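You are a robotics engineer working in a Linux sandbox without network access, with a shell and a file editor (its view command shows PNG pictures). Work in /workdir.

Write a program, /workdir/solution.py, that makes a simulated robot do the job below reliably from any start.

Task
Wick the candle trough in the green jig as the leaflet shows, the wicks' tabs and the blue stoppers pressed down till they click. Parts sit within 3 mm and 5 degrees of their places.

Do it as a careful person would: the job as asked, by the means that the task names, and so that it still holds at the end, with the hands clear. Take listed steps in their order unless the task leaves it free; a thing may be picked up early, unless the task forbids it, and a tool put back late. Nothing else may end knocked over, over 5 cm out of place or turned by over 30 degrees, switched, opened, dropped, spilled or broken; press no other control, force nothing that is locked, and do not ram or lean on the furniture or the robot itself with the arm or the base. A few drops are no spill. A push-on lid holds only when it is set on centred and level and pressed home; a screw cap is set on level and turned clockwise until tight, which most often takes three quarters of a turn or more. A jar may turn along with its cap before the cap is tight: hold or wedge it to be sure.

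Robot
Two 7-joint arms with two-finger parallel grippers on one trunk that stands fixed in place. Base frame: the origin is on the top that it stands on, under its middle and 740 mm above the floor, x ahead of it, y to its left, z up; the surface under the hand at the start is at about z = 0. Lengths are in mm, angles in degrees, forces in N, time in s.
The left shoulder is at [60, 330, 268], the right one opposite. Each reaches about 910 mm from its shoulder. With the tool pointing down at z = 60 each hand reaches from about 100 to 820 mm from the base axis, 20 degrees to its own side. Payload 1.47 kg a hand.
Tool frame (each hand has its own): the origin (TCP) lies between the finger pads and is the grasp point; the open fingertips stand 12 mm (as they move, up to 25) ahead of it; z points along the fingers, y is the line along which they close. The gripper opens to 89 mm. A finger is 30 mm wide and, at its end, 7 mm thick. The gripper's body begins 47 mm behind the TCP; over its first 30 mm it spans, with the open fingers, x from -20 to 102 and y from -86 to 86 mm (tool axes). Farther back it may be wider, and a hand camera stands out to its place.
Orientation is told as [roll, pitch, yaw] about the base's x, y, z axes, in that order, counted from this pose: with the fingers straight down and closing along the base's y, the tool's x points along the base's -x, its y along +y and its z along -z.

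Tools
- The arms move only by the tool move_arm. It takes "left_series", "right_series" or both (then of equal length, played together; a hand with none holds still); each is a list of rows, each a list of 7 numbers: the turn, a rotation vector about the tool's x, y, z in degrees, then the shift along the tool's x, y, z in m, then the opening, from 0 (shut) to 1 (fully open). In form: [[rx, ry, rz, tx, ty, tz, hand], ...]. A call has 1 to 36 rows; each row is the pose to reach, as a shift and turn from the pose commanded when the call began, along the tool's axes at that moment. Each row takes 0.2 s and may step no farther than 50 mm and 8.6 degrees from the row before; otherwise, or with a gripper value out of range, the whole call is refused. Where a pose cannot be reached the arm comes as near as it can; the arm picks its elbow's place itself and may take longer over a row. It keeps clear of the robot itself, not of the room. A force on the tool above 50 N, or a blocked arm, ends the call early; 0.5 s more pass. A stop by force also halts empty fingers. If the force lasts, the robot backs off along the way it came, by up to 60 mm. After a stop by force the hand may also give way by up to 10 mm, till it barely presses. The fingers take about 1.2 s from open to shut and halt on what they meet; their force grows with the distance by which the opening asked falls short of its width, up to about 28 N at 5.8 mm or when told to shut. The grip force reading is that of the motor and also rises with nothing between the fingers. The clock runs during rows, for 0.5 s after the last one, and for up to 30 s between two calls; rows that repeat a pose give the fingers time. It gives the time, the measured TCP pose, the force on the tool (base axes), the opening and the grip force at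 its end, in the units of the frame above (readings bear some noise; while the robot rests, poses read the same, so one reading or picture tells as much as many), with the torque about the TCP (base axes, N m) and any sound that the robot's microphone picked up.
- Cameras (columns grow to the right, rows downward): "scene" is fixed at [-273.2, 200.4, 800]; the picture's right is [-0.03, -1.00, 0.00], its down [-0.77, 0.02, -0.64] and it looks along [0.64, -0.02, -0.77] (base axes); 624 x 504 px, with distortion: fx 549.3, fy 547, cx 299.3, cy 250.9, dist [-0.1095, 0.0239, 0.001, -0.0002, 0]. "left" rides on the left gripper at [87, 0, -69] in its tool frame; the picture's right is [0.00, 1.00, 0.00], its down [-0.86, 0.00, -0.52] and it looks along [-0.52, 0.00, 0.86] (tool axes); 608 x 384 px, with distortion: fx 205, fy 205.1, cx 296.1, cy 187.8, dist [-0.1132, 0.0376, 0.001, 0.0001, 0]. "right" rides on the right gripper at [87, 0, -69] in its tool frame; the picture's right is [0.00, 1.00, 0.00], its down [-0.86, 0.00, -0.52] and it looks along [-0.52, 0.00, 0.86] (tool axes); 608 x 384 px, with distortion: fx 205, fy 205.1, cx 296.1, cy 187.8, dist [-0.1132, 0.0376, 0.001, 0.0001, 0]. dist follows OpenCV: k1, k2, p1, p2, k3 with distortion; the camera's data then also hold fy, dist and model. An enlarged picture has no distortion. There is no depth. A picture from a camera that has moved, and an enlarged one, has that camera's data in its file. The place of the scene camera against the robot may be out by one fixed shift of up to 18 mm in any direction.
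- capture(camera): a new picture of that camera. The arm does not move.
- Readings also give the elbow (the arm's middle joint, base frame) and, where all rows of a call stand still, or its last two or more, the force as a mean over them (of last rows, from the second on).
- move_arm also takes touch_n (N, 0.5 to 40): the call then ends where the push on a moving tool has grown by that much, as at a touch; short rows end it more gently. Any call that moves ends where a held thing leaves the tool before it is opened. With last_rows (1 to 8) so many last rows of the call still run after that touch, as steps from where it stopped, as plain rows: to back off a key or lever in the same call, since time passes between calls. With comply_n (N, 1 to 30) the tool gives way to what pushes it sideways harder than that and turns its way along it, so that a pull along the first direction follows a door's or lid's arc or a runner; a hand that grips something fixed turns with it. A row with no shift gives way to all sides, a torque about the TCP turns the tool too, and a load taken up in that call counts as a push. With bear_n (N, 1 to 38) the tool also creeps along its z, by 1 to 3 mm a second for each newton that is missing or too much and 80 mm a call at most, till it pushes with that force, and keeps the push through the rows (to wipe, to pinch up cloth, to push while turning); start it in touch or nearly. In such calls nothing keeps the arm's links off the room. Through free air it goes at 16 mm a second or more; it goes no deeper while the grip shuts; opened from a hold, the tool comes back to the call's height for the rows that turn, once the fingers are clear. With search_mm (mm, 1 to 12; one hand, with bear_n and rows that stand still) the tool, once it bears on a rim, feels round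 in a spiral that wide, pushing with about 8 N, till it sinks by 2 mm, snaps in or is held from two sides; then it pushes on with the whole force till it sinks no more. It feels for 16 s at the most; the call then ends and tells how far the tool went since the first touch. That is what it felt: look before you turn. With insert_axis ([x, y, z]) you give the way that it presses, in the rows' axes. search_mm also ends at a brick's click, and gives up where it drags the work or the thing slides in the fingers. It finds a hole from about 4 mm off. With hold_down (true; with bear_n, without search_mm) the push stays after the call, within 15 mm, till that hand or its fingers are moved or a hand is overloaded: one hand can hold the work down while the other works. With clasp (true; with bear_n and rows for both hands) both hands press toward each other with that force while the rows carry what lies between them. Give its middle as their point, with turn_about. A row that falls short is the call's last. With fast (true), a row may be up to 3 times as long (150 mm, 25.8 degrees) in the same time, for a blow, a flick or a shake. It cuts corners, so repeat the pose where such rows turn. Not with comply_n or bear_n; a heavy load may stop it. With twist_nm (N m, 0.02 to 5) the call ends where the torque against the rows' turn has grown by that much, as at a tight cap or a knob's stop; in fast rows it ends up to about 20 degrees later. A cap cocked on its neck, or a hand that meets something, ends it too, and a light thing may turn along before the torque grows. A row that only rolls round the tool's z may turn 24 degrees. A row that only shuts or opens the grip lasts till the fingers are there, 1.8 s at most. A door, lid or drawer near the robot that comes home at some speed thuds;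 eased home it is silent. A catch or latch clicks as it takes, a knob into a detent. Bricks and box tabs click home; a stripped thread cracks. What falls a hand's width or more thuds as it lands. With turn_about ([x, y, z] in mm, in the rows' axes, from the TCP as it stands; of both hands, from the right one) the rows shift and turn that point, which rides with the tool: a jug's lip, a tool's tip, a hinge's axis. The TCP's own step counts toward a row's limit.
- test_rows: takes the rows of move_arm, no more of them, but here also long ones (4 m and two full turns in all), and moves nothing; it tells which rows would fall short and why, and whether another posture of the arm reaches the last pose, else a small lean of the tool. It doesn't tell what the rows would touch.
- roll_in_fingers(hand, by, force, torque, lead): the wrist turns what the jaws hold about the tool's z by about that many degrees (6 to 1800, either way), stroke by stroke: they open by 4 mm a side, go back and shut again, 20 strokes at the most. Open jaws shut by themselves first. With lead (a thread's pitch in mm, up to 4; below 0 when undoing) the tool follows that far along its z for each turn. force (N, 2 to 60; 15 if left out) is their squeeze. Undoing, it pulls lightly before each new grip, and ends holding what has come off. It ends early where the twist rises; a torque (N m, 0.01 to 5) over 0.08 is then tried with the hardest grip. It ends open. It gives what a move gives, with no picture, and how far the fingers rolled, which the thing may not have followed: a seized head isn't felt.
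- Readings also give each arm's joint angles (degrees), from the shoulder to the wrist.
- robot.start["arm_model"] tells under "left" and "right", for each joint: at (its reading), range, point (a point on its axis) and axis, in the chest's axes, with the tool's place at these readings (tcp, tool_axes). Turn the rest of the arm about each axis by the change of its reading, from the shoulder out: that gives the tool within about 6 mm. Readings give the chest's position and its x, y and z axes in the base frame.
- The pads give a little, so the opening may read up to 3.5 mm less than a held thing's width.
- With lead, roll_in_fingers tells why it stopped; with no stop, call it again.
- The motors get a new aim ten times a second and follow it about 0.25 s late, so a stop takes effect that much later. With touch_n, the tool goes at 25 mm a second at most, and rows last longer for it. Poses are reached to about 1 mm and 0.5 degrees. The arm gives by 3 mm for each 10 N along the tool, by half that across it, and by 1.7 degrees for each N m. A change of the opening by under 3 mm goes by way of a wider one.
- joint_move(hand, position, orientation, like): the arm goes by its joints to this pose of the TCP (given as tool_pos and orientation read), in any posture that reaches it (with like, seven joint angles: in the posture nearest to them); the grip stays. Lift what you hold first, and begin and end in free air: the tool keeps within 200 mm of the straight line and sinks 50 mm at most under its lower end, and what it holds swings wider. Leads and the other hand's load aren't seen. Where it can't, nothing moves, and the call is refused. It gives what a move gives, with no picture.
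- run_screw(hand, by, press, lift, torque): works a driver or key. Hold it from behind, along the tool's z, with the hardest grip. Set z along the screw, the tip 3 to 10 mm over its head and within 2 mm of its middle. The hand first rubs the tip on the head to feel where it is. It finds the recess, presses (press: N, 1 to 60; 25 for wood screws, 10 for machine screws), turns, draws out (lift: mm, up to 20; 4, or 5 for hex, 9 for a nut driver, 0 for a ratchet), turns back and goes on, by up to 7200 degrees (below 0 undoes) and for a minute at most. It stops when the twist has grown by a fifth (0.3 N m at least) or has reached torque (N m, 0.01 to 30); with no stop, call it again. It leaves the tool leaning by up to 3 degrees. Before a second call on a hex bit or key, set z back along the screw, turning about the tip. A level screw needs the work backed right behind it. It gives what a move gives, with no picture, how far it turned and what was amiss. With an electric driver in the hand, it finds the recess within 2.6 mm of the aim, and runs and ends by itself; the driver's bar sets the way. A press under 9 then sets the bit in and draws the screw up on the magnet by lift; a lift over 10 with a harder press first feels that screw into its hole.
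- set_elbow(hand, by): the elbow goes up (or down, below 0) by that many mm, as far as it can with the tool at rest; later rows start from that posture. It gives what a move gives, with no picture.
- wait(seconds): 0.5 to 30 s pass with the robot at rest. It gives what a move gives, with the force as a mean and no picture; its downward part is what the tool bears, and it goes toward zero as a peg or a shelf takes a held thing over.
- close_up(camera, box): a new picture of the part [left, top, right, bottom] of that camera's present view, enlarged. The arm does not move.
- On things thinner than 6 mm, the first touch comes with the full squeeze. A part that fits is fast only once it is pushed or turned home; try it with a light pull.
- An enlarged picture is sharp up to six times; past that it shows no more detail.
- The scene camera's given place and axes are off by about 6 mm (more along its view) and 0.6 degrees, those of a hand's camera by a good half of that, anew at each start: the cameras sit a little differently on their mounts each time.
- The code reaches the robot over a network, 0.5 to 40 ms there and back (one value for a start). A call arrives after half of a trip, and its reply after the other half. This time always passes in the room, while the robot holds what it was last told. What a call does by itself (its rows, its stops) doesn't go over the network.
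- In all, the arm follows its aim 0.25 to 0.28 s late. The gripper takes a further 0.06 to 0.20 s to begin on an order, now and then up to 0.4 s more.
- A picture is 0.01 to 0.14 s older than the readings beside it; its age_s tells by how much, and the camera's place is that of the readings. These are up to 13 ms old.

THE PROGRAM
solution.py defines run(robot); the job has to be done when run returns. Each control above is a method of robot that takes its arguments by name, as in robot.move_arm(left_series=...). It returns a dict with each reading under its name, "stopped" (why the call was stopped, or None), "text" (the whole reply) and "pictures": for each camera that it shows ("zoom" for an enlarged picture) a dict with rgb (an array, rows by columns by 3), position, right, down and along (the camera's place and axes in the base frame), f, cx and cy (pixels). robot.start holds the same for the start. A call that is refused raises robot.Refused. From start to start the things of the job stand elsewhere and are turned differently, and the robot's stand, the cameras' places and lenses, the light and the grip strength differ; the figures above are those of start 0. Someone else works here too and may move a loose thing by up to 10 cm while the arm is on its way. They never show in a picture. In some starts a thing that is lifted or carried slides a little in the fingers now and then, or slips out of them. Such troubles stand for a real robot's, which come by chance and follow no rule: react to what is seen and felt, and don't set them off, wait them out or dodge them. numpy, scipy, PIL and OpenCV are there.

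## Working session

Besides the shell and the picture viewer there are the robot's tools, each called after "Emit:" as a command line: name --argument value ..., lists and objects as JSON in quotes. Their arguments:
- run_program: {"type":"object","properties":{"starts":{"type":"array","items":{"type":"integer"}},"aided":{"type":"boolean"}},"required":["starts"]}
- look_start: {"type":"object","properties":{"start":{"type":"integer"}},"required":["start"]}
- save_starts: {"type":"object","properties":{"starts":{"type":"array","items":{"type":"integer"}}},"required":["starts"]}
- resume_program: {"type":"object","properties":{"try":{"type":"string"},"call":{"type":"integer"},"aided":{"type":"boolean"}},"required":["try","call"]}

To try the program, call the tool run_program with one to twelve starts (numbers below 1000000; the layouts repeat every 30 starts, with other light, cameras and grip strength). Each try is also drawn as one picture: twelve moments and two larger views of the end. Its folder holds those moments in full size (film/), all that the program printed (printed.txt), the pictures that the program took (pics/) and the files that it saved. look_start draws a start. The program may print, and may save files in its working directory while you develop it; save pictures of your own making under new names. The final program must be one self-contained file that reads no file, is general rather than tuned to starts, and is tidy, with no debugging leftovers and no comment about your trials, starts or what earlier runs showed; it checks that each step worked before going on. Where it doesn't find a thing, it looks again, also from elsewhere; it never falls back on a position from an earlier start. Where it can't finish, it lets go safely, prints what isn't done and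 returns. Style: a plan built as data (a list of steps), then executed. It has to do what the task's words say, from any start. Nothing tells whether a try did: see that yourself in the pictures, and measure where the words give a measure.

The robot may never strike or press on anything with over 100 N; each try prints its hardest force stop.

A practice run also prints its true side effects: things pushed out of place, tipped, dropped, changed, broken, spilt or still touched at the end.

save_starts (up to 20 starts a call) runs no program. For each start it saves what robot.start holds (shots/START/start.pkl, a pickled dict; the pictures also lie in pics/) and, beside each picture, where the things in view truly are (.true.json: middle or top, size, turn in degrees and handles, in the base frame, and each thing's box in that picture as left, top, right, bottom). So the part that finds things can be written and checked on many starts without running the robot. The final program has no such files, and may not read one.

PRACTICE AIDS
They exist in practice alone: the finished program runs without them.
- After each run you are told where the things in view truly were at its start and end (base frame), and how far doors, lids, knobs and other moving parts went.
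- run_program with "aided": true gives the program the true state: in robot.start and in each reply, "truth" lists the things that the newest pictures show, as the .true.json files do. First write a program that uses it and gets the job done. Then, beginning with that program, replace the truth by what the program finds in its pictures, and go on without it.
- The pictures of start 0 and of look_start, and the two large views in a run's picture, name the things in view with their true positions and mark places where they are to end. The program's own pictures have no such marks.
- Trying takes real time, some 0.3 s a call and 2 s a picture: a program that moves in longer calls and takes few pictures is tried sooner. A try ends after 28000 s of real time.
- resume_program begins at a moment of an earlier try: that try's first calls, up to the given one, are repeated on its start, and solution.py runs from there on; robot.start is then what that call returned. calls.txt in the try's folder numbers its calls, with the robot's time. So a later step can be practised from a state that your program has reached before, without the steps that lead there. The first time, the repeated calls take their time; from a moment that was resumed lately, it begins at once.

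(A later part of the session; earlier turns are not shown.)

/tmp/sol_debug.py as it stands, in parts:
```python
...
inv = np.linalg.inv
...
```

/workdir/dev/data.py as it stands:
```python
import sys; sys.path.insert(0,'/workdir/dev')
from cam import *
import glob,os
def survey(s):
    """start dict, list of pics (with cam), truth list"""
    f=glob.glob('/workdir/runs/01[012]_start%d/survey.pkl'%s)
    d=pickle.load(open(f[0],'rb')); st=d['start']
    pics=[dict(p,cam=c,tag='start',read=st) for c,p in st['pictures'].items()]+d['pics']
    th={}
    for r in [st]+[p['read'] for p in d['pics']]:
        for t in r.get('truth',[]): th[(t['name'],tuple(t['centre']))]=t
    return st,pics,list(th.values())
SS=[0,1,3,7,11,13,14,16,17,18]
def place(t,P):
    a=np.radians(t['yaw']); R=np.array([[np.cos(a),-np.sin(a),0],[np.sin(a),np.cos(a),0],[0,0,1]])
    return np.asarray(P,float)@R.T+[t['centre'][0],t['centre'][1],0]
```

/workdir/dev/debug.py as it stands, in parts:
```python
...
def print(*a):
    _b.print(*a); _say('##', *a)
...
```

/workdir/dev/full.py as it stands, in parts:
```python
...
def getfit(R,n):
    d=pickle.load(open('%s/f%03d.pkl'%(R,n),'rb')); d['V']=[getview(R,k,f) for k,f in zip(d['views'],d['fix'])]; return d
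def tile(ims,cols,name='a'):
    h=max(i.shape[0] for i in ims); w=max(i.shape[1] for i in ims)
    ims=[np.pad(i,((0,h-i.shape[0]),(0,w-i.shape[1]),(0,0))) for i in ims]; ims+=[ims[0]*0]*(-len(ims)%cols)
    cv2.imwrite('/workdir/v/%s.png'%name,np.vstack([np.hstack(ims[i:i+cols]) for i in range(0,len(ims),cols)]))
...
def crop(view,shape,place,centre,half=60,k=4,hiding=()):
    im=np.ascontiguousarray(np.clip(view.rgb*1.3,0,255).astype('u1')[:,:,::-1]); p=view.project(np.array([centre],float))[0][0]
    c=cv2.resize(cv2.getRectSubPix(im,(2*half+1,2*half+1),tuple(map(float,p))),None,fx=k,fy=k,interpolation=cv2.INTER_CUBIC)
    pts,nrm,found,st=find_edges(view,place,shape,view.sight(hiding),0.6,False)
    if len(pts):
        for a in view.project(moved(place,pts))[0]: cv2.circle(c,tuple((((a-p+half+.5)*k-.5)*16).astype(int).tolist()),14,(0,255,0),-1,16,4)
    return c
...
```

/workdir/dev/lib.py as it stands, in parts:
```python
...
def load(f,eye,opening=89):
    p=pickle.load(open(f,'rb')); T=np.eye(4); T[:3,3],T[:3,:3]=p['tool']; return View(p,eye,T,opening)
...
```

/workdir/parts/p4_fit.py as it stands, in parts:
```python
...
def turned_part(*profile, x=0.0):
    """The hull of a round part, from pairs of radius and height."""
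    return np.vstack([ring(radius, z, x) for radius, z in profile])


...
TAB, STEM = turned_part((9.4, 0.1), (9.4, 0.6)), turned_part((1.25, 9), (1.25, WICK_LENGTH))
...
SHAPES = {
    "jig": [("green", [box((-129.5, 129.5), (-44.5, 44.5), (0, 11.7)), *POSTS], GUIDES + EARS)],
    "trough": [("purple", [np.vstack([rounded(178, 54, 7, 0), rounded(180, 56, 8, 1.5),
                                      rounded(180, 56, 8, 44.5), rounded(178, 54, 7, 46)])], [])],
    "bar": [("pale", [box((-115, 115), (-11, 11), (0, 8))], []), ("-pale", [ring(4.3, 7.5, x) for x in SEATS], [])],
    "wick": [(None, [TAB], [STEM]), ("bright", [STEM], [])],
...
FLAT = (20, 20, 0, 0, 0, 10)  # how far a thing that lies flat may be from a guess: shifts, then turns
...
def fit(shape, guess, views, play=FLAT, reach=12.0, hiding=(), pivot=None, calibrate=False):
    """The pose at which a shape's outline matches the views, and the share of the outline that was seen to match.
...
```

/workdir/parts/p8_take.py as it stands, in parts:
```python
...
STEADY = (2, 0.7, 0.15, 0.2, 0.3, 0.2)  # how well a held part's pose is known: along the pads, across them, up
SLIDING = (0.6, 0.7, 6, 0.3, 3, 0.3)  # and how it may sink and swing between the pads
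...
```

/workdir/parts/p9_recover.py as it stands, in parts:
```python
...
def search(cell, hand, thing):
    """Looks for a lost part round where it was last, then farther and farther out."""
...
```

View /workdir/v/a.png

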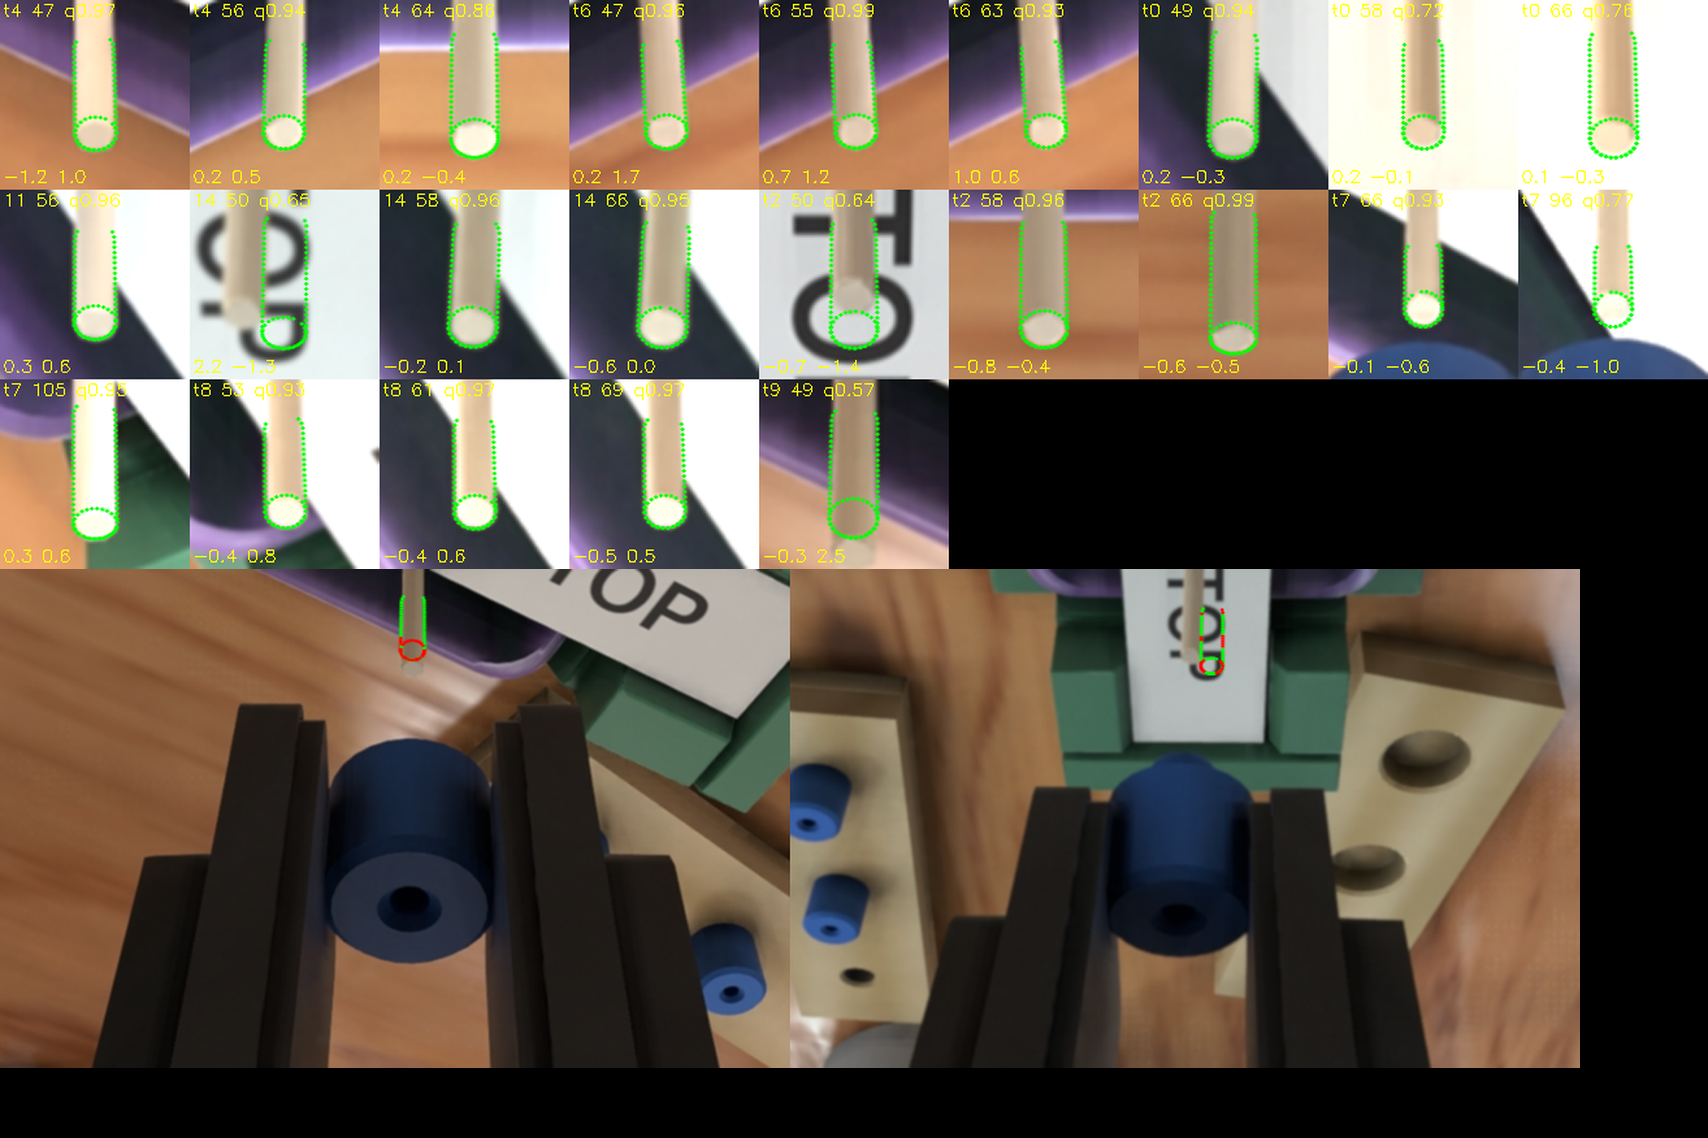

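```bash
cd /workdir; for s in 1 11 16 17 8; do echo == $s; awk '/STEP wick/{a="";k=$0} /fit.*holder|fit.* wick q/{a=a"\n"$0} /slid\? wick/{print k a; f=1} f&&/snap/{print p; print; f=0} {p=$0}' runs/029_start$s/log.txt | cut -c1-120; done; echo; grep -h -B1 "w 0.[0-9] n2   heard: snap" runs/029*/log.txt | cut -c1-120
```

```text
== 1
 190 ## STEP wick right 0
 195   fit020 wick holder q1.00 [ 560.82 -309.09    0.  ] y114.9 l0.0 d [-0.25  0.79  0.  ] 
 195   fit022 wick q0.92 [ 560.95 -308.66    6.  ] y114.9 l0.0 d [0.18 0.8  0.  ] 
 198   fit023 wick holder q1.00 [ 560.68 -309.09    0.  ] y115.0 l0.0 d [-0.09  0.36  0.  ] 
 199   fit025 wick q0.90 [ 560.8  -308.28    6.  ] y114.9 l0.0 d [0.15 1.17 0.  ] 
 203   fit026 wick holder q0.99 [ 560.82 -309.15    0.  ] y114.9 l0.0 d [0.17 0.3  0.  ] 
 203   fit028 wick q0.94 [ 560.9  -308.12    6.  ] y114.9 l0.0 d [0.15 1.4  0.  ] 
 210   fit029 wick q0.97 [ -2.08   0.16 -72.75] y-150.0 l0.2 d [-1.99 -0.22  0.05] 
 211   fit030 wick q0.97 [  1.26   0.24 -66.08] y-150.0 l0.8 d [ 1.35 -0.14  6.71] 
 220 147 move_ r t220 [292.3, -167.7, 106.7] [  0  -1 105] F [-0.1, -1.1, 0.2] w 2.4 n2   
 221 148 move_ r t220 [292.2, -166.9, 105.4] [  0   0 105] F [1.3, -1.5, 2.8] w 2.4 n2   heard: snap
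== 11
 219 ## STEP wick left 0
 222   fit023 wick holder q1.00 [207.08 -81.44   0.  ] y48.7 l0.0 d [ 0.74 -0.47  0.  ] 
 223   fit025 wick q0.90 [207.69 -81.71   6.  ] y48.7 l0.0 d [ 0.84 -0.12  0.  ] 
 226   fit026 wick holder q0.78 [207.14 -81.37   0.  ] y48.7 l0.0 d [0.29 0.22 0.  ] 
 227   fit028 wick q0.89 [207.67 -81.29   6.  ] y48.6 l0.0 d [ 1.01 -0.06  0.  ] 
 230   fit029 wick holder q0.74 [206.73 -81.33   0.  ] y48.7 l0.0 d [ 0.08 -0.1   0.  ] 
 230   fit031 wick q0.92 [207.58 -81.24   6.  ] y48.6 l0.0 d [ 1.42 -0.11  0.  ] 
 238   fit032 wick q0.96 [ -0.57  -0.13 -72.15] y-120.0 l0.1 d [-1.27 -0.13  0.05] 
 239   fit033 wick q0.97 [  2.93  -0.12 -65.34] y-120.0 l1.4 d [ 2.23 -0.12  6.86] 
 246 172 move_ l t252 [328.1, 203.1, 107.0] [ 0 -1 15] F [-1.1, -1.1, 0.7] w 2.6 n1   
 247 173 move_ l t253 [327.9, 202.8, 106.5] [ 0 -1 15] F [-1.8, -1.2, 3.3] w 2.6 n2   heard: snap
== 16
 164 ## STEP wick left 0
 168   fit018 wick holder q0.99 [  99.98 -124.09    0.  ] y36.5 l0.0 d [-0.   -0.53  0.  ] 
 168   fit020 wick q0.69 [  99.09 -123.77    6.  ] y36.6 l0.0 d [-0.96  0.05  0.  ] 
 171   fit021 wick holder q1.00 [ 100.4  -123.83    0.  ] y36.5 l0.0 d [ 0.35 -0.01  0.  ] 
 171   fit023 wick q0.52 [  99.14 -124.25    6.  ] y36.5 l0.0 d [-1.39 -0.68  0.  ] 
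 174   fit024 wick holder q1.00 [ 100.24 -123.63    0.  ] y36.5 l0.0 d [-0.29 -0.05  0.  ] 
 174   fit026 wick q0.51 [  98.56 -124.04    6.  ] y36.5 l0.0 d [-1.82 -0.74  0.  ] 
 181   fit027 wick q0.85 [ -1.61  -0.09 -72.25] y-0.1 l0.2 d [-1.21 -0.09  0.05] 
 182   fit028 wick q0.83 [  1.16   0.05 -67.14] y-0.1 l1.1 d [1.56 0.05 5.16] 
 187 127 move_ l t184 [256.3, 132.3, 106.6] [   0   -1 -105] F [1.2, 0.9, 0.7] w 2.3 n2   
 188 128 move_ l t185 [256.3, 132.7, 105.4] [   0   -1 -105] F [1.6, 0.1, 2.2] w 2.3 n2   heard: snap
== 17
 128 ## STEP wick right 0
 131   fit007 wick holder q1.00 [ 239.84 -177.65    0.  ] y125.4 l0.0 d [-0.16 -5.65  0.  ] 
 131   fit009 wick q0.85 [ 265.45 -215.58    6.  ] y125.4 l0.0 d [-0.35 -1.23  0.  ] 
 134   fit010 wick holder q0.99 [ 239.91 -177.82    0.  ] y125.4 l0.0 d [ 0.18 -0.15  0.  ] 
 135   fit012 wick q0.84 [ 265.47 -216.16    6.  ] y125.4 l0.0 d [-0.4  -1.64  0.  ] 
 138   fit013 wick holder q0.99 [ 239.94 -178.03    0.  ] y125.3 l0.0 d [ 0.14 -0.19  0.  ] 
 138   fit015 wick q0.64 [ 265.07 -215.94    6.  ] y125.6 l0.0 d [-1.07 -1.33  0.  ] 
 145   fit016 wick q0.68 [ -0.8    0.3  -72.77] y30.3 l0.2 d [-0.21 -0.08  0.03] 
 146   fit017 wick q0.71 [  0.86   0.15 -69.64] y30.3 l0.7 d [ 1.45 -0.23  3.16] 
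 153 98 move_ r t145 [188.4, 20.0, 108.8] [  0  -1 -60] F [-0.1, 1.7, -0.3] w 2.2 n2   
 154 99 move_ r t146 [188.4, 20.6, 107.6] [  0  -1 -60] F [-1.1, 0.6, 2.5] w 2.2 n2   heard: snap
== 8
 153 ## STEP wick left 0
 156   fit017 wick holder q1.00 [161.69 -45.1    0.  ] y14.9 l0.0 d [ 0.27 -0.26  0.  ] 
 157   fit019 wick q0.58 [160.97 -44.65   6.  ] y14.9 l0.0 d [-0.69  0.67  0.  ] 
 159   fit020 wick holder q1.00 [161.36 -44.54   0.  ] y14.9 l0.0 d [-0.31  0.78  0.  ] 
 160   fit022 wick q0.67 [160.1  -43.51   6.  ] y14.9 l0.0 d [-1.32  1.36  0.  ] 
 163   fit023 wick holder q0.97 [161.34 -44.32   0.  ] y14.9 l0.0 d [-0.08  0.54  0.  ] 
 163   fit025 wick q0.53 [159.71 -43.71   6.  ] y14.9 l0.0 d [-1.68  1.02  0.  ] 
 171   fit026 wick q0.93 [ -1.72  -0.19 -71.67] y59.8 l0.1 d [-1.27 -0.19  0.03] 
 172   fit027 wick q0.92 [ -1.02  -0.17 -70.32] y59.8 l0.6 d [-0.57 -0.17  1.38] 
 183 129 move_ l t180 [327.1, 202.8, 105.9] [   0    0 -165] F [0.2, -0.3, 0.6] w 2.4 n2   
 184 130 move_ l t181 [327.1, 202.8, 104.3] [   0    1 -165] F [1.0, -0.3, 1.0] w 2.4 n2   heard: snap

 332 271 move_ l t353 [288.3, 164.4, 133.0] [ 0  0 15] F [0.6, 0.2, -0.1] w 0.0 n2   
 333 272 move_ l t354 [289.5, 164.1, 131.7] [ 0  0 15] F [-0.5, 0.3, 1.5] w 0.0 n2   heard: snap
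--
 349 273 move_ r t377 [288.2, 163.9, 132.3] [   0    0 -135] F [-0.4, -0.6, -0.2] w 0.0 n2   
 349 274 move_ r t378 [288.5, 164.5, 131.5] [   0    0 -135] F [0.8, -0.2, 1.9] w 0.0 n2   heard: snap
--
 339 263 move_ r t366 [288.5, 164.0, 131.2] [   0    0 -135] F [0.2, -0.1, 0.7] w 0.4 n2   
 340 264 move_ r t367 [288.7, 164.4, 131.3] [   0    0 -135] F [-0.7, -1.3, 4.1] w 0.4 n2   heard: snap
--
 433 352 move_ r t489 [366.0, 241.9, 131.2] [  0   0 135] F [0.1, -0.3, 0.5] w 0.0 n2   
 434 353 move_ r t490 [366.1, 242.4, 131.2] [  0   0 135] F [-0.9, -0.4, 3.1] w 0.0 n2   heard: snap
--
 530 337 move_ r t510 [147.2, 23.4, 131.9] [  0   0 165] F [0.1, 0.3, 0.2] w 0.0 n2   
 530 338 move_ r t511 [147.3, 23.7, 131.4] [  0   0 165] F [-0.6, 0.7, 3.6] w 0.0 n2   heard: snap
--
 350 272 move_ r t374 [288.2, 164.2, 131.7] [   0    0 -165] F [0.1, 0.8, 0.1] w 0.3 n2   
 351 273 move_ r t375 [288.5, 164.0, 131.4] [   0    0 -165] F [0.4, 0.4, 1.9] w 0.3 n2   heard: snap
```

```bash
cd /workdir; cat > /tmp/t3.py <<'E'
exec(open('/workdir/dev/full.py').read())
ims=[]
for R in sorted(glob.glob('runs/02[89]_*')):
    o=[]; pre=None
    for f in sorted(glob.glob(R+'/f*.pkl')):
        n=int(f[-7:-4]); d=pickle.load(open(f,'rb'))
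        if d['name']=='wick holder': hold=n
        if d['name']=='wick' and d['pivot'] is None: pre=n
        if d['name']=='wick' and d['pivot'] is not None and d['play']==STEADY:
            d=getfit(R,n); ref=inv(d['pivot']); H=getfit(R,hold); W=getfit(R,pre); v=H['V'][0]
            P=fit(SHAPES['pockets'],H['place'],H['V'],FLAT,4,H['hiding'])[0]
            w0=P@inv(H['place'])@W['guess']; exp=d['V'][0].mount@inv(v.mount)@w0
            Q,q=fit(SHAPES['wick'],exp,d['V'],STEADY,3,pivot=d['pivot'])
            Q2,q2=fit(SHAPES['wick'][:1],exp,d['V'],(3,3,6,0,0,0),3,pivot=d['pivot'])
            o.append('%5.1f (%4.1f z%4.1f)'%((ref@(Q-exp))[0,3],*(ref@(Q2-exp))[[0,2],3]))
            if len(o)==1: ims.append(np.vstack([crop(v,SHAPES['wick'],w0,w0[:3,3],45,2),crop(d['V'][0],SHAPES['wick'],exp,exp[:3,3],45,2)]))
    print(R[-7:],*o)
tile(ims,7)
E
python /tmp/t3.py
```

```text
_start3   0.0 ( 1.2 z 2.3)
_start4  -0.9 ( 1.1 z 3.6)  -0.4 ( 1.5 z 3.6)  -0.4 ( 1.3 z 3.4)
_start5
_start6  -0.7 ( 0.7 z 2.7)  -1.5 ( 0.6 z 4.1)  -0.7 ( 0.9 z 3.1)
_start0  -0.1 ( 2.0 z 4.2)  -0.7 ( 2.1 z 5.2)  -1.2 ( 1.1 z 4.4)
_start1  -1.4 ( 1.2 z 4.9)  -2.4 ( 1.2 z 7.1)  -0.9 ( 1.5 z 4.8)
start11  -1.3 ( 1.2 z 4.9)  -2.0 ( 1.1 z 6.1)  -1.0 ( 1.6 z 5.2)
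start12
start13
start14   0.3 ( 1.9 z 3.1)  -0.9 ( 1.1 z 3.7)  -1.6 ( 0.6 z 4.1)
start16  -0.5 ( 1.8 z 4.4)  -2.5 ( 0.0 z 4.8)
start17  -0.4 ( 1.4 z 3.4)  -0.5 ( 1.5 z 3.6)  -1.0 ( 1.0 z 3.8)
_start2   0.1 ( 2.0 z 3.4)  -0.7 ( 1.5 z 4.2)  -1.2 ( 0.9 z 4.0)
_start7  -1.3 (-0.0 z 2.6)  -0.7 ( 0.4 z 2.3)  -0.9 ( 0.2 z 2.3)
_start8   0.2 ( 1.8 z 3.0)  -2.6 ( 1.0 z 6.8)  -0.8 ( 1.9 z 5.1)
_start9   0.0 ( 1.9 z 3.6)  -0.7 ( 1.6 z 4.2)  -1.6 ( 0.6 z 4.1)
```

View /workdir/v/a.png

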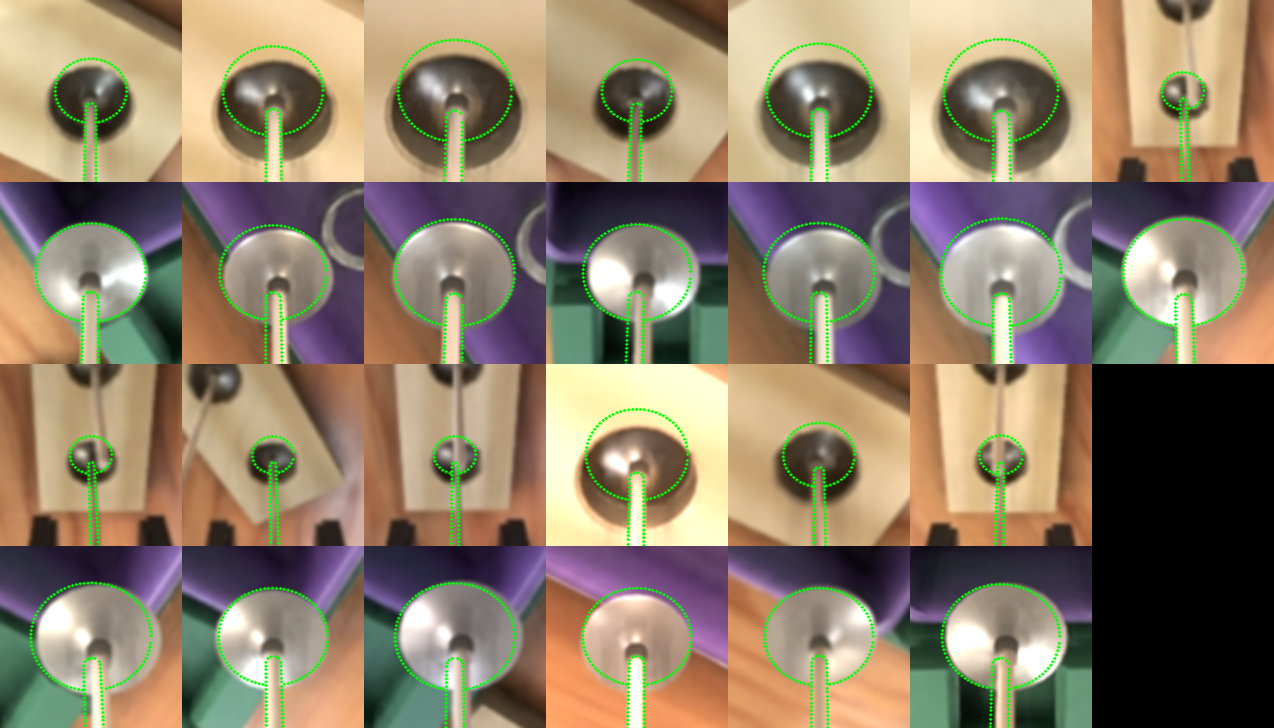

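```bash
cd /workdir; cat > /tmp/t4.py <<'E'
import re,glob
for R in sorted(glob.glob('runs/02[89]_*')):
    L=open(R+'/log.txt').read().split('## STEP ')
    o=[]
    for blk in L:
        if not blk.startswith('wick'): continue
        g=re.search(r'\[[-\d.]+, [-\d.]+, ([-\d.]+)\].* w 2\.\d n1',blk); s=re.search(r'\[[-\d.]+, [-\d.]+, ([-\d.]+)\] \[.*F \[([^\]]*)\].*snap',blk)
        d=re.findall(r'wick q\S+ \[[^\]]*-\d\d\.\d*\s*\].* d \[([^\]]*)\]',blk)
        if g and s: o.append('%5.1f F%-15s dx%5s'%(float(s[1])-float(g[1])-11,s[2].replace(' ',''),d[0].split()[0] if d else ''))
    print(R[-7:],' | '.join(o))
E
python /tmp/t4.py;  sed -n '/STEP wick/,$p' runs/029_start8/log.txt | awk '/STEP wick/{n++} n==2' | cut -c1-125 | tail -28
```

```text
_start3   0.1 F-1.7,0.7,3.3    dx 0.08
_start4   0.4 F-0.5,0.0,0.3    dx-2.95 |   0.7 F0.4,-1.1,0.6    dx 0.08 |  -0.3 F-1.3,0.7,3.6    dx 0.13
_start5 
_start6  -0.2 F3.5,-0.5,2.2    dx 0.01 |  -1.7 F1.9,0.1,-0.4    dx-0.86 |  -0.1 F-1.3,-1.4,-0.1  dx-0.01
_start0  -0.2 F-0.6,-0.9,2.0   dx-0.11 |   0.1 F1.9,1.9,0.8     dx-0.29 |  -0.4 F0.2,0.8,0.7     dx-0.66
_start1   0.0 F0.4,0.5,-0.9    dx-0.71 |  -2.4 F1.3,-1.5,2.8    dx-1.99 |   0.0 F0.0,1.5,-0.3    dx-0.47
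start11  -0.3 F-0.2,0.1,3.1    dx-0.61 |  -0.7 F-1.8,-1.2,3.3   dx-1.27 |   0.0 F-0.7,-0.2,-0.2  dx-0.57
start12 
start13 
start14   0.4 F-0.1,1.6,1.4    dx 0.12 |   0.1 F0.5,-1.4,3.1    dx-0.47 |  -0.2 F-0.6,1.0,2.6    dx-0.84
start16  -2.6 F0.1,0.7,1.8     dx-0.41 |  -1.9 F1.6,0.1,2.2     dx-1.21
start17  -0.2 F-1.1,0.6,2.5    dx-0.21 |   0.2 F0.2,-2.1,3.1    dx -0.3 |   0.2 F-1.0,-0.8,2.0   dx-0.49
_start2  -0.5 F-0.2,0.0,2.2    dx-0.47 |   0.1 F0.6,0.2,-1.1    dx-0.64
_start7  -2.5 F0.9,-0.7,-0.8   dx-0.77 |  -2.5 F0.3,-0.1,0.3    dx-0.41 |   0.3 F0.4,0.1,-2.3    dx -0.4
_start8   0.3 F-0.1,1.0,1.7    dx 0.12 |  -2.4 F1.0,-0.3,1.0    dx-1.27 |   0.0 F-2.9,-0.8,3.3   dx-0.33
_start9  -0.1 F-0.5,-1.7,2.4   dx-0.07 |   0.3 F-0.3,0.1,3.9    dx-0.46 |   0.1 F1.9,0.3,2.4     dx-0.86
 160   fit022 wick q0.67 [160.1  -43.51   6.  ] y14.9 l0.0 d [-1.32  1.36  0.  ] 
 161 107 move_ l t155 [160.7, -44.8, 95.6] [  0   0 135] F [0.2, 0.7, -0.2] w 23.7 n6 touch 5  
 163   fit023 wick holder q0.97 [161.34 -44.32   0.  ] y14.9 l0.0 d [-0.08  0.54  0.  ] 
 163   fit024 pockets q1.00 [161.39 -44.73   0.  ] y14.9 l0.0 d [ 0.05 -0.41  0.  ] 
 163   fit025 wick q0.53 [159.71 -43.71   6.  ] y14.9 l0.0 d [-1.68  1.02  0.  ] 
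 164 110 move_ l t158 [161.9, -45.0, 95.7] [  0   0 135] F [-0.7, 0.5, -0.2] w 2.4 n1   
 165 111 move_ l t160 [161.5, -45.1, 197.1] [  0   0 135] F [-0.2, -0.2, 0.6] w 2.4 n8   
 166 112 joint l t162 [246.5, 82.0, 200.3] [  2  -1 161] F [-0.4, 0.3, -0.3] w 2.4 q [ 38 -31  13 150  10  61  26] dq 0   
 167 113 joint l t163 [327.7, 202.9, 218.2] [   0    0 -165] F [0.2, -0.3, -0.1] w 2.4 q [ 20 -35   5 150   3  65  38] dq 1  
 171   fit026 wick q0.93 [ -1.72  -0.19 -71.67] y59.8 l0.1 d [-1.27 -0.19  0.03] 
 172   fit027 wick q0.92 [ -1.02  -0.17 -70.32] y59.8 l0.6 d [-0.57 -0.17  1.38] 
 172 ## slid? wick [-0.57 -0.17  1.38] q0.92
 175 117 move_ l t170 [326.5, 202.3, 112.1] [   0    0 -165] F [0.4, -0.3, -1.0] w 2.4 n8 touch 8  
 176 118 move_ l t171 [327.7, 203.2, 112.3] [   0    1 -165] F [0.6, 1.0, 0.3] w 2.4 n1   
 176 119 move_ l t171 [327.6, 203.2, 112.2] [   0    1 -165] F [0.5, 0.0, -0.1] w 2.4 n1   
 177 120 move_ l t172 [326.3, 203.1, 111.9] [   0    1 -165] F [0.5, 0.0, -0.5] w 2.4 n1   
 177 121 move_ l t173 [327.7, 203.2, 112.0] [   0    1 -165] F [0.2, 0.7, 0.9] w 2.4 n1   
 178 122 move_ l t174 [327.6, 203.2, 111.9] [   0    1 -165] F [0.3, 1.3, 0.1] w 2.4 n1   
 179 123 move_ l t174 [327.6, 203.2, 112.0] [   0    1 -165] F [1.0, 0.4, 0.3] w 2.4 n1   
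 180 124 move_ l t175 [327.4, 202.1, 111.9] [   0    1 -165] F [0.2, 0.0, 0.2] w 2.4 n1   
 180 125 move_ l t176 [327.5, 203.1, 113.0] [   0    1 -165] F [-0.2, 0.0, 0.1] w 2.4 n1   
 181 126 move_ l t177 [326.5, 203.1, 110.6] [   0    0 -165] F [0.2, 0.6, -0.4] w 2.4 n2   
 182 127 move_ l t178 [326.9, 202.8, 109.3] [   0    1 -165] F [-0.2, 0.0, -0.2] w 2.4 n2   
 182 128 move_ l t179 [327.0, 202.9, 108.5] [   0    1 -165] F [-0.1, 0.5, 0.2] w 2.4 n2   
 183 129 move_ l t180 [327.1, 202.8, 105.9] [   0    0 -165] F [0.2, -0.3, 0.6] w 2.4 n2   
 184 130 move_ l t181 [327.1, 202.8, 104.3] [   0    1 -165] F [1.0, -0.3, 1.0] w 2.4 n2   heard: snap
 185 131 move_ l t182 [327.0, 202.8, 104.2] [   0    1 -165] F [-0.8, 0.2, 0.1] w 16.1 n1   
 186 132 move_ l t184 [327.0, 202.9, 217.6] [   0    1 -165] F [0.2, 0.4, 0.1] w 16.1 n9   
```

```bash
cd /workdir; cat > /tmp/t3.py <<'E'
exec(open('/workdir/dev/full.py').read())
for R in sorted(glob.glob('runs/02[89]_*')):
    o=[]
    for f in sorted(glob.glob(R+'/f*.pkl')):
        n=int(f[-7:-4]); d=pickle.load(open(f,'rb'))
        if d['name']=='wick' and d['pivot'] is not None and d['play']==STEADY:
            d=getfit(R,n); ref=inv(d['pivot']); exp=d['guess']
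            sh=[(None,[turned_part((9.55,0),(9.55,1.0))],[STEM]),SHAPES['wick'][1]]
            Q,q=fit(sh,exp,d['V'],STEADY,3,pivot=d['pivot']); Q2,q2=fit(sh,exp,d['V'],SLIDING,10,pivot=d['pivot'])
            o.append('%5.1f q%.2f (%4.1f z%4.1f q%.2f) |'%((ref@(Q-exp))[0,3],q,*(ref@(Q2-exp))[[0,2],3],q2))
    print(R[-7:],*o)
E
python /tmp/t3.py
```

```text
_start3   0.1 q0.93 ( 0.0 z-0.2 q0.91) |
_start4  -2.9 q0.97 (-2.8 z 0.4 q0.98) |   0.1 q0.96 ( 0.8 z 1.4 q0.98) |   0.1 q0.98 ( 0.1 z-0.0 q0.98) |
_start5
_start6   0.0 q0.97 (-0.1 z-0.2 q0.98) |  -0.9 q0.97 (-0.1 z 1.4 q0.97) |   0.0 q0.97 (-0.1 z-0.2 q0.96) |
_start0  -0.1 q0.94 (-0.1 z-0.0 q0.94) |  -0.1 q0.95 (-0.1 z 0.1 q0.95) |  -0.6 q0.94 (-0.5 z 0.2 q0.93) |
_start1  -0.7 q0.97 ( 0.5 z 2.3 q0.98) |  -2.2 q0.99 ( 0.2 z 4.5 q0.96) |  -0.5 q0.97 ( 0.7 z 2.2 q0.96) |
start11  -0.6 q0.98 (-1.5 z-1.7 q0.97) |  -1.4 q0.95 (-1.5 z-0.1 q0.96) |  -0.6 q0.97 (-0.1 z 0.9 q0.97) |
start12
start13
start14   0.1 q0.88 (-0.0 z-0.3 q0.88) |  -0.4 q0.85 (-0.1 z 0.7 q0.86) |  -0.8 q0.88 (-0.6 z 0.5 q0.89) |
start16  -0.3 q0.84 ( 1.9 z 4.1 q0.86) |  -1.2 q0.83 (-1.3 z-0.2 q0.83) |
start17  -0.2 q0.70 ( 1.6 z 3.2 q0.88) |  -0.2 q0.83 ( 0.1 z 0.7 q0.83) |  -0.5 q0.85 ( 0.0 z 0.9 q0.85) |
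_start2   0.1 q0.79 ( 0.2 z 0.1 q0.79) |  -0.4 q0.84 ( 0.8 z 2.3 q0.84) |  -0.6 q0.89 (-0.4 z 0.4 q0.89) |
_start7  -0.8 q0.97 (-0.4 z 0.8 q0.97) |  -0.4 q0.97 (-0.1 z 0.6 q0.99) |  -0.4 q0.99 (-0.2 z 0.5 q0.99) |
_start8   0.2 q0.73 ( 0.3 z 0.1 q0.74) |  -1.2 q0.90 (-0.7 z 1.0 q0.90) |  -0.3 q0.93 ( 0.2 z 0.8 q0.93) |
_start9  -0.1 q0.94 (-0.2 z-0.3 q0.94) |  -0.3 q0.92 ( 0.2 z 0.6 q0.91) |  -0.7 q0.93 (-0.6 z 0.1 q0.93) |
```

```bash
cd /workdir && ls && wc -l parts/*.py dev/*.py && cat build.sh && cat parts/p1_geometry.py parts/p2_views.py
```

```text
build.sh
dev
mont.py
parts
pics
runs
shots
solution.py
start0
v
    73 parts/p1_geometry.py
    94 parts/p2_views.py
    90 parts/p3_search.py
   162 parts/p4_fit.py
   205 parts/p5_chain.py
   167 parts/p6_hand.py
   186 parts/p7_cell.py
   117 parts/p8_take.py
    41 parts/p9_recover.py
   190 parts/pa_seat.py
   109 dev/base.py
    14 dev/cam.py
    18 dev/conv.py
    16 dev/data.py
    92 dev/debug.py
    10 dev/drop.py
    13 dev/e1.py
    22 dev/e2.py
    27 dev/e3.py
    16 dev/e4.py
    19 dev/e5.py
    19 dev/e6.py
    21 dev/e7.py
     4 dev/ed.py
    83 dev/full.py
    17 dev/lib.py
    20 dev/m1.py
    15 dev/m2.py
    22 dev/m3.py
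    12 dev/mini.py
    19 dev/ov.py
    35 dev/perview.py
    16 dev/rect.py
     6 dev/resume.py
    16 dev/t_cost.py
    28 dev/t_fit.py
    20 dev/t_ov.py
    33 dev/t_plan.py
    28 dev/t_rob.py
    25 dev/t_search.py
    26 dev/top.py
    57 dev/woodcal.py
  2203 total
#!/bin/bash
cd /workdir
if [ "$1" = final ]; then cat parts/p*.py > solution.py; else cat parts/p*.py dev/debug.py $1 > solution.py; fi
python -c "import ast;ast.parse(open('/workdir/solution.py').read())"; wc -l solution.py
"""Wick the candle trough: trough into the jig, three wicks, centring bar, three stoppers.

Lengths are in mm and angles in degrees. A pose is a 4 x 4 matrix in the base frame.
"""
import itertools
import re
from collections import namedtuple

import cv2
import numpy as np
from scipy.sparse.csgraph import dijkstra
from scipy.spatial.transform import Rotation

# ---------------------------------------------------------------- geometry

UP = np.array([0.0, 0.0, 1.0])
FINGERS_DOWN = np.diag([-1.0, 1.0, -1.0, 1.0])
inv = np.linalg.inv
norm = np.linalg.norm


class Trouble(Exception):
    """A step did not go as planned; it may be worth another try."""


def pose(shift=(0, 0, 0), turn=(0, 0, 0)):
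    """The pose with this shift and this rotation vector."""
    matrix = np.eye(4)
    matrix[:3, :3] = Rotation.from_rotvec(turn, degrees=True).as_matrix()
    matrix[:3, 3] = shift
    return matrix


def flat(x=0.0, y=0.0, z=0.0, yaw=0.0):
    return pose((x, y, z), (0, 0, yaw))


def raised(matrix, by):
    return flat(z=by) @ matrix


def moved(matrix, points):
    return np.asarray(points, float) @ matrix[:3, :3].T + matrix[:3, 3]


def turn_of(matrix):
    return Rotation.from_matrix(matrix[..., :3, :3]).as_rotvec(degrees=True)


def yaw_of(matrix):
    return np.degrees(np.arctan2(matrix[1, 0], matrix[0, 0]))


def lean_of(matrix):
    return np.degrees(np.arccos(np.clip(matrix[2, 2], -1, 1)))


def apart(a, b):
    return norm(a[:3, 3] - b[:3, 3])


def ramp(value, low, high):
    return np.clip((value - low) / (high - low), 0, 1)


def box(xs, ys, zs):
    """The corners of a box."""
    return np.array(list(itertools.product(xs, ys, zs)), float)


def ring(radius, z, x=0.0):
    angle = np.linspace(0, 2 * np.pi, 48, endpoint=False)
    return np.column_stack([x + radius * np.cos(angle), radius * np.sin(angle), np.full(48, z)])


# ---------------------------------------------------------------- pictures

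FAR = 3000.0
WOOD_CHROMA = np.array([0.35, -0.36])  # log(red / green), log(blue / green) of the bench top


class Eye:
    """What has been learnt about one hand's camera: its colour cast and how it sits."""

    def __init__(self):
        self.cast, self.fix, self.calibrated = np.zeros(2, "f4"), np.eye(4), False

    def tune(self, rgb):
        """Takes the colour cast from the bench top in a picture."""
        chroma, wood = chroma_of(rgb)[rgb.max(2) > 50], WOOD_CHROMA
        for _ in range(10):
            near = norm(chroma - wood, axis=1) < 0.2
            wood = chroma[near].mean(0) if near.any() else wood
        self.cast = (wood - WOOD_CHROMA).astype("f4")


def chroma_of(rgb):
    level = np.log(rgb.astype("f4") + 6)
    return level[..., ::2] - level[..., 1:2]


class View:
    """One picture; mount is where its camera is said to be, robot_parts are convex parts that may be in the way."""

    def __init__(self, picture, eye, mount, robot_parts=()):
        self.eye, self.mount, self.robot_parts = eye, mount, robot_parts
        self.rgb = cv2.GaussianBlur(picture["rgb"].astype("f4"), (0, 0), 0.7)
        self.size = np.array(self.rgb.shape[1::-1])
        self.focal = np.array([picture["f"], picture.get("fy", picture["f"])])
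        self.middle = np.array([picture["cx"], picture["cy"]]) - 0.5
        self.dist = picture.get("dist", np.zeros(5))
        self.classify()

    def classify(self):
        """Notes how much each pixel looks like each material, from 0 to 1."""
        u, v = np.moveaxis(chroma_of(self.rgb) - self.eye.cast, 2, 0)
        warm, level = ramp(u - v, 0.25, 0.45), self.rgb[..., 1]
        wood = warm * ramp(u + 0.65 * v, -0.02, 0.04) * ramp(-v, 0.1, 0.2)
        light = level / (np.median(level[wood > 0.5]) if (wood > 0.5).mean() > 0.02 else 110.0)
        self.colours = {
            None: np.ones_like(u),
            "wood": wood,
            "tan": ramp(u - v, 0.2, 0.28) * ramp(-u - 0.65 * v, -0.02, 0.02) * ramp(u, 0.0, 0.05)
            * ramp(light, 0.7, 1.0),
            "green": ramp(-u, 0.05, 0.25) * ramp(-v, -0.02, 0.08),
            "purple": ramp(u, 0.0, 0.12) * ramp(v, 0.05, 0.25),
            "blue": ramp(-u, 0.02, 0.2) * ramp(v, 0.1, 0.3),
            "pale": ramp(-np.hypot(u, v), -0.22, -0.1) * ramp(light, 0.8, 1.2),
            "wall": ramp(-np.hypot(u, v), -0.22, -0.1) * ramp(v - u, -0.12, -0.06),
            "dark": ramp(-light, -0.9, -0.5),
        }

    @property
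    def camera(self):
        return self.mount @ self.eye.fix

    def project(self, points, camera=None):
        """Pixels and depths of points."""
        local = moved(inv(self.camera if camera is None else camera), points)
        depth = local[..., 2]
        x, y = np.moveaxis(local[..., :2], -1, 0) / np.maximum(depth, 1.0)
        k1, k2, p1, p2, k3 = self.dist
        r2 = np.minimum(x * x + y * y, 3.5)
        gain = 1 + r2 * (k1 + r2 * (k2 + r2 * k3))
        bent = np.stack([x * gain + 2 * p1 * x * y + p2 * (r2 + 2 * x * x),
                         y * gain + 2 * p2 * x * y + p1 * (r2 + 2 * y * y)], -1)
        return np.clip(bent * self.focal + self.middle, -3e4, 3e4), depth

    def cover(self, parts):
        """For each pixel, how near the nearest of these convex parts comes that takes it up; FAR if none does."""
        nearest = np.full(self.rgb.shape[:2], FAR, "f4")
        ranges = [norm(part - self.camera[:3, 3], axis=1).min() for part in parts]
        for index in np.argsort(ranges)[::-1]:
            pixels, depth = self.project(parts[index])
            if (depth > 5).sum() > 2:
                hull = cv2.convexHull((pixels[depth > 5] * 8).round().astype("i4"))
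                cv2.fillConvexPoly(nearest, hull, float(ranges[index]), shift=3)
        return nearest

    def sight(self, hiding):
        """How far each pixel sees, past the robot and these other parts."""
        return self.cover([*self.robot_parts, *hiding])


def sample(image, pixels, beyond=0.0):
    """The image's values at an array (rows, columns, 2) of pixels."""
    return cv2.remap(image, pixels.astype("f4"), None, cv2.INTER_LINEAR, borderValue=(beyond,) * 3)
```

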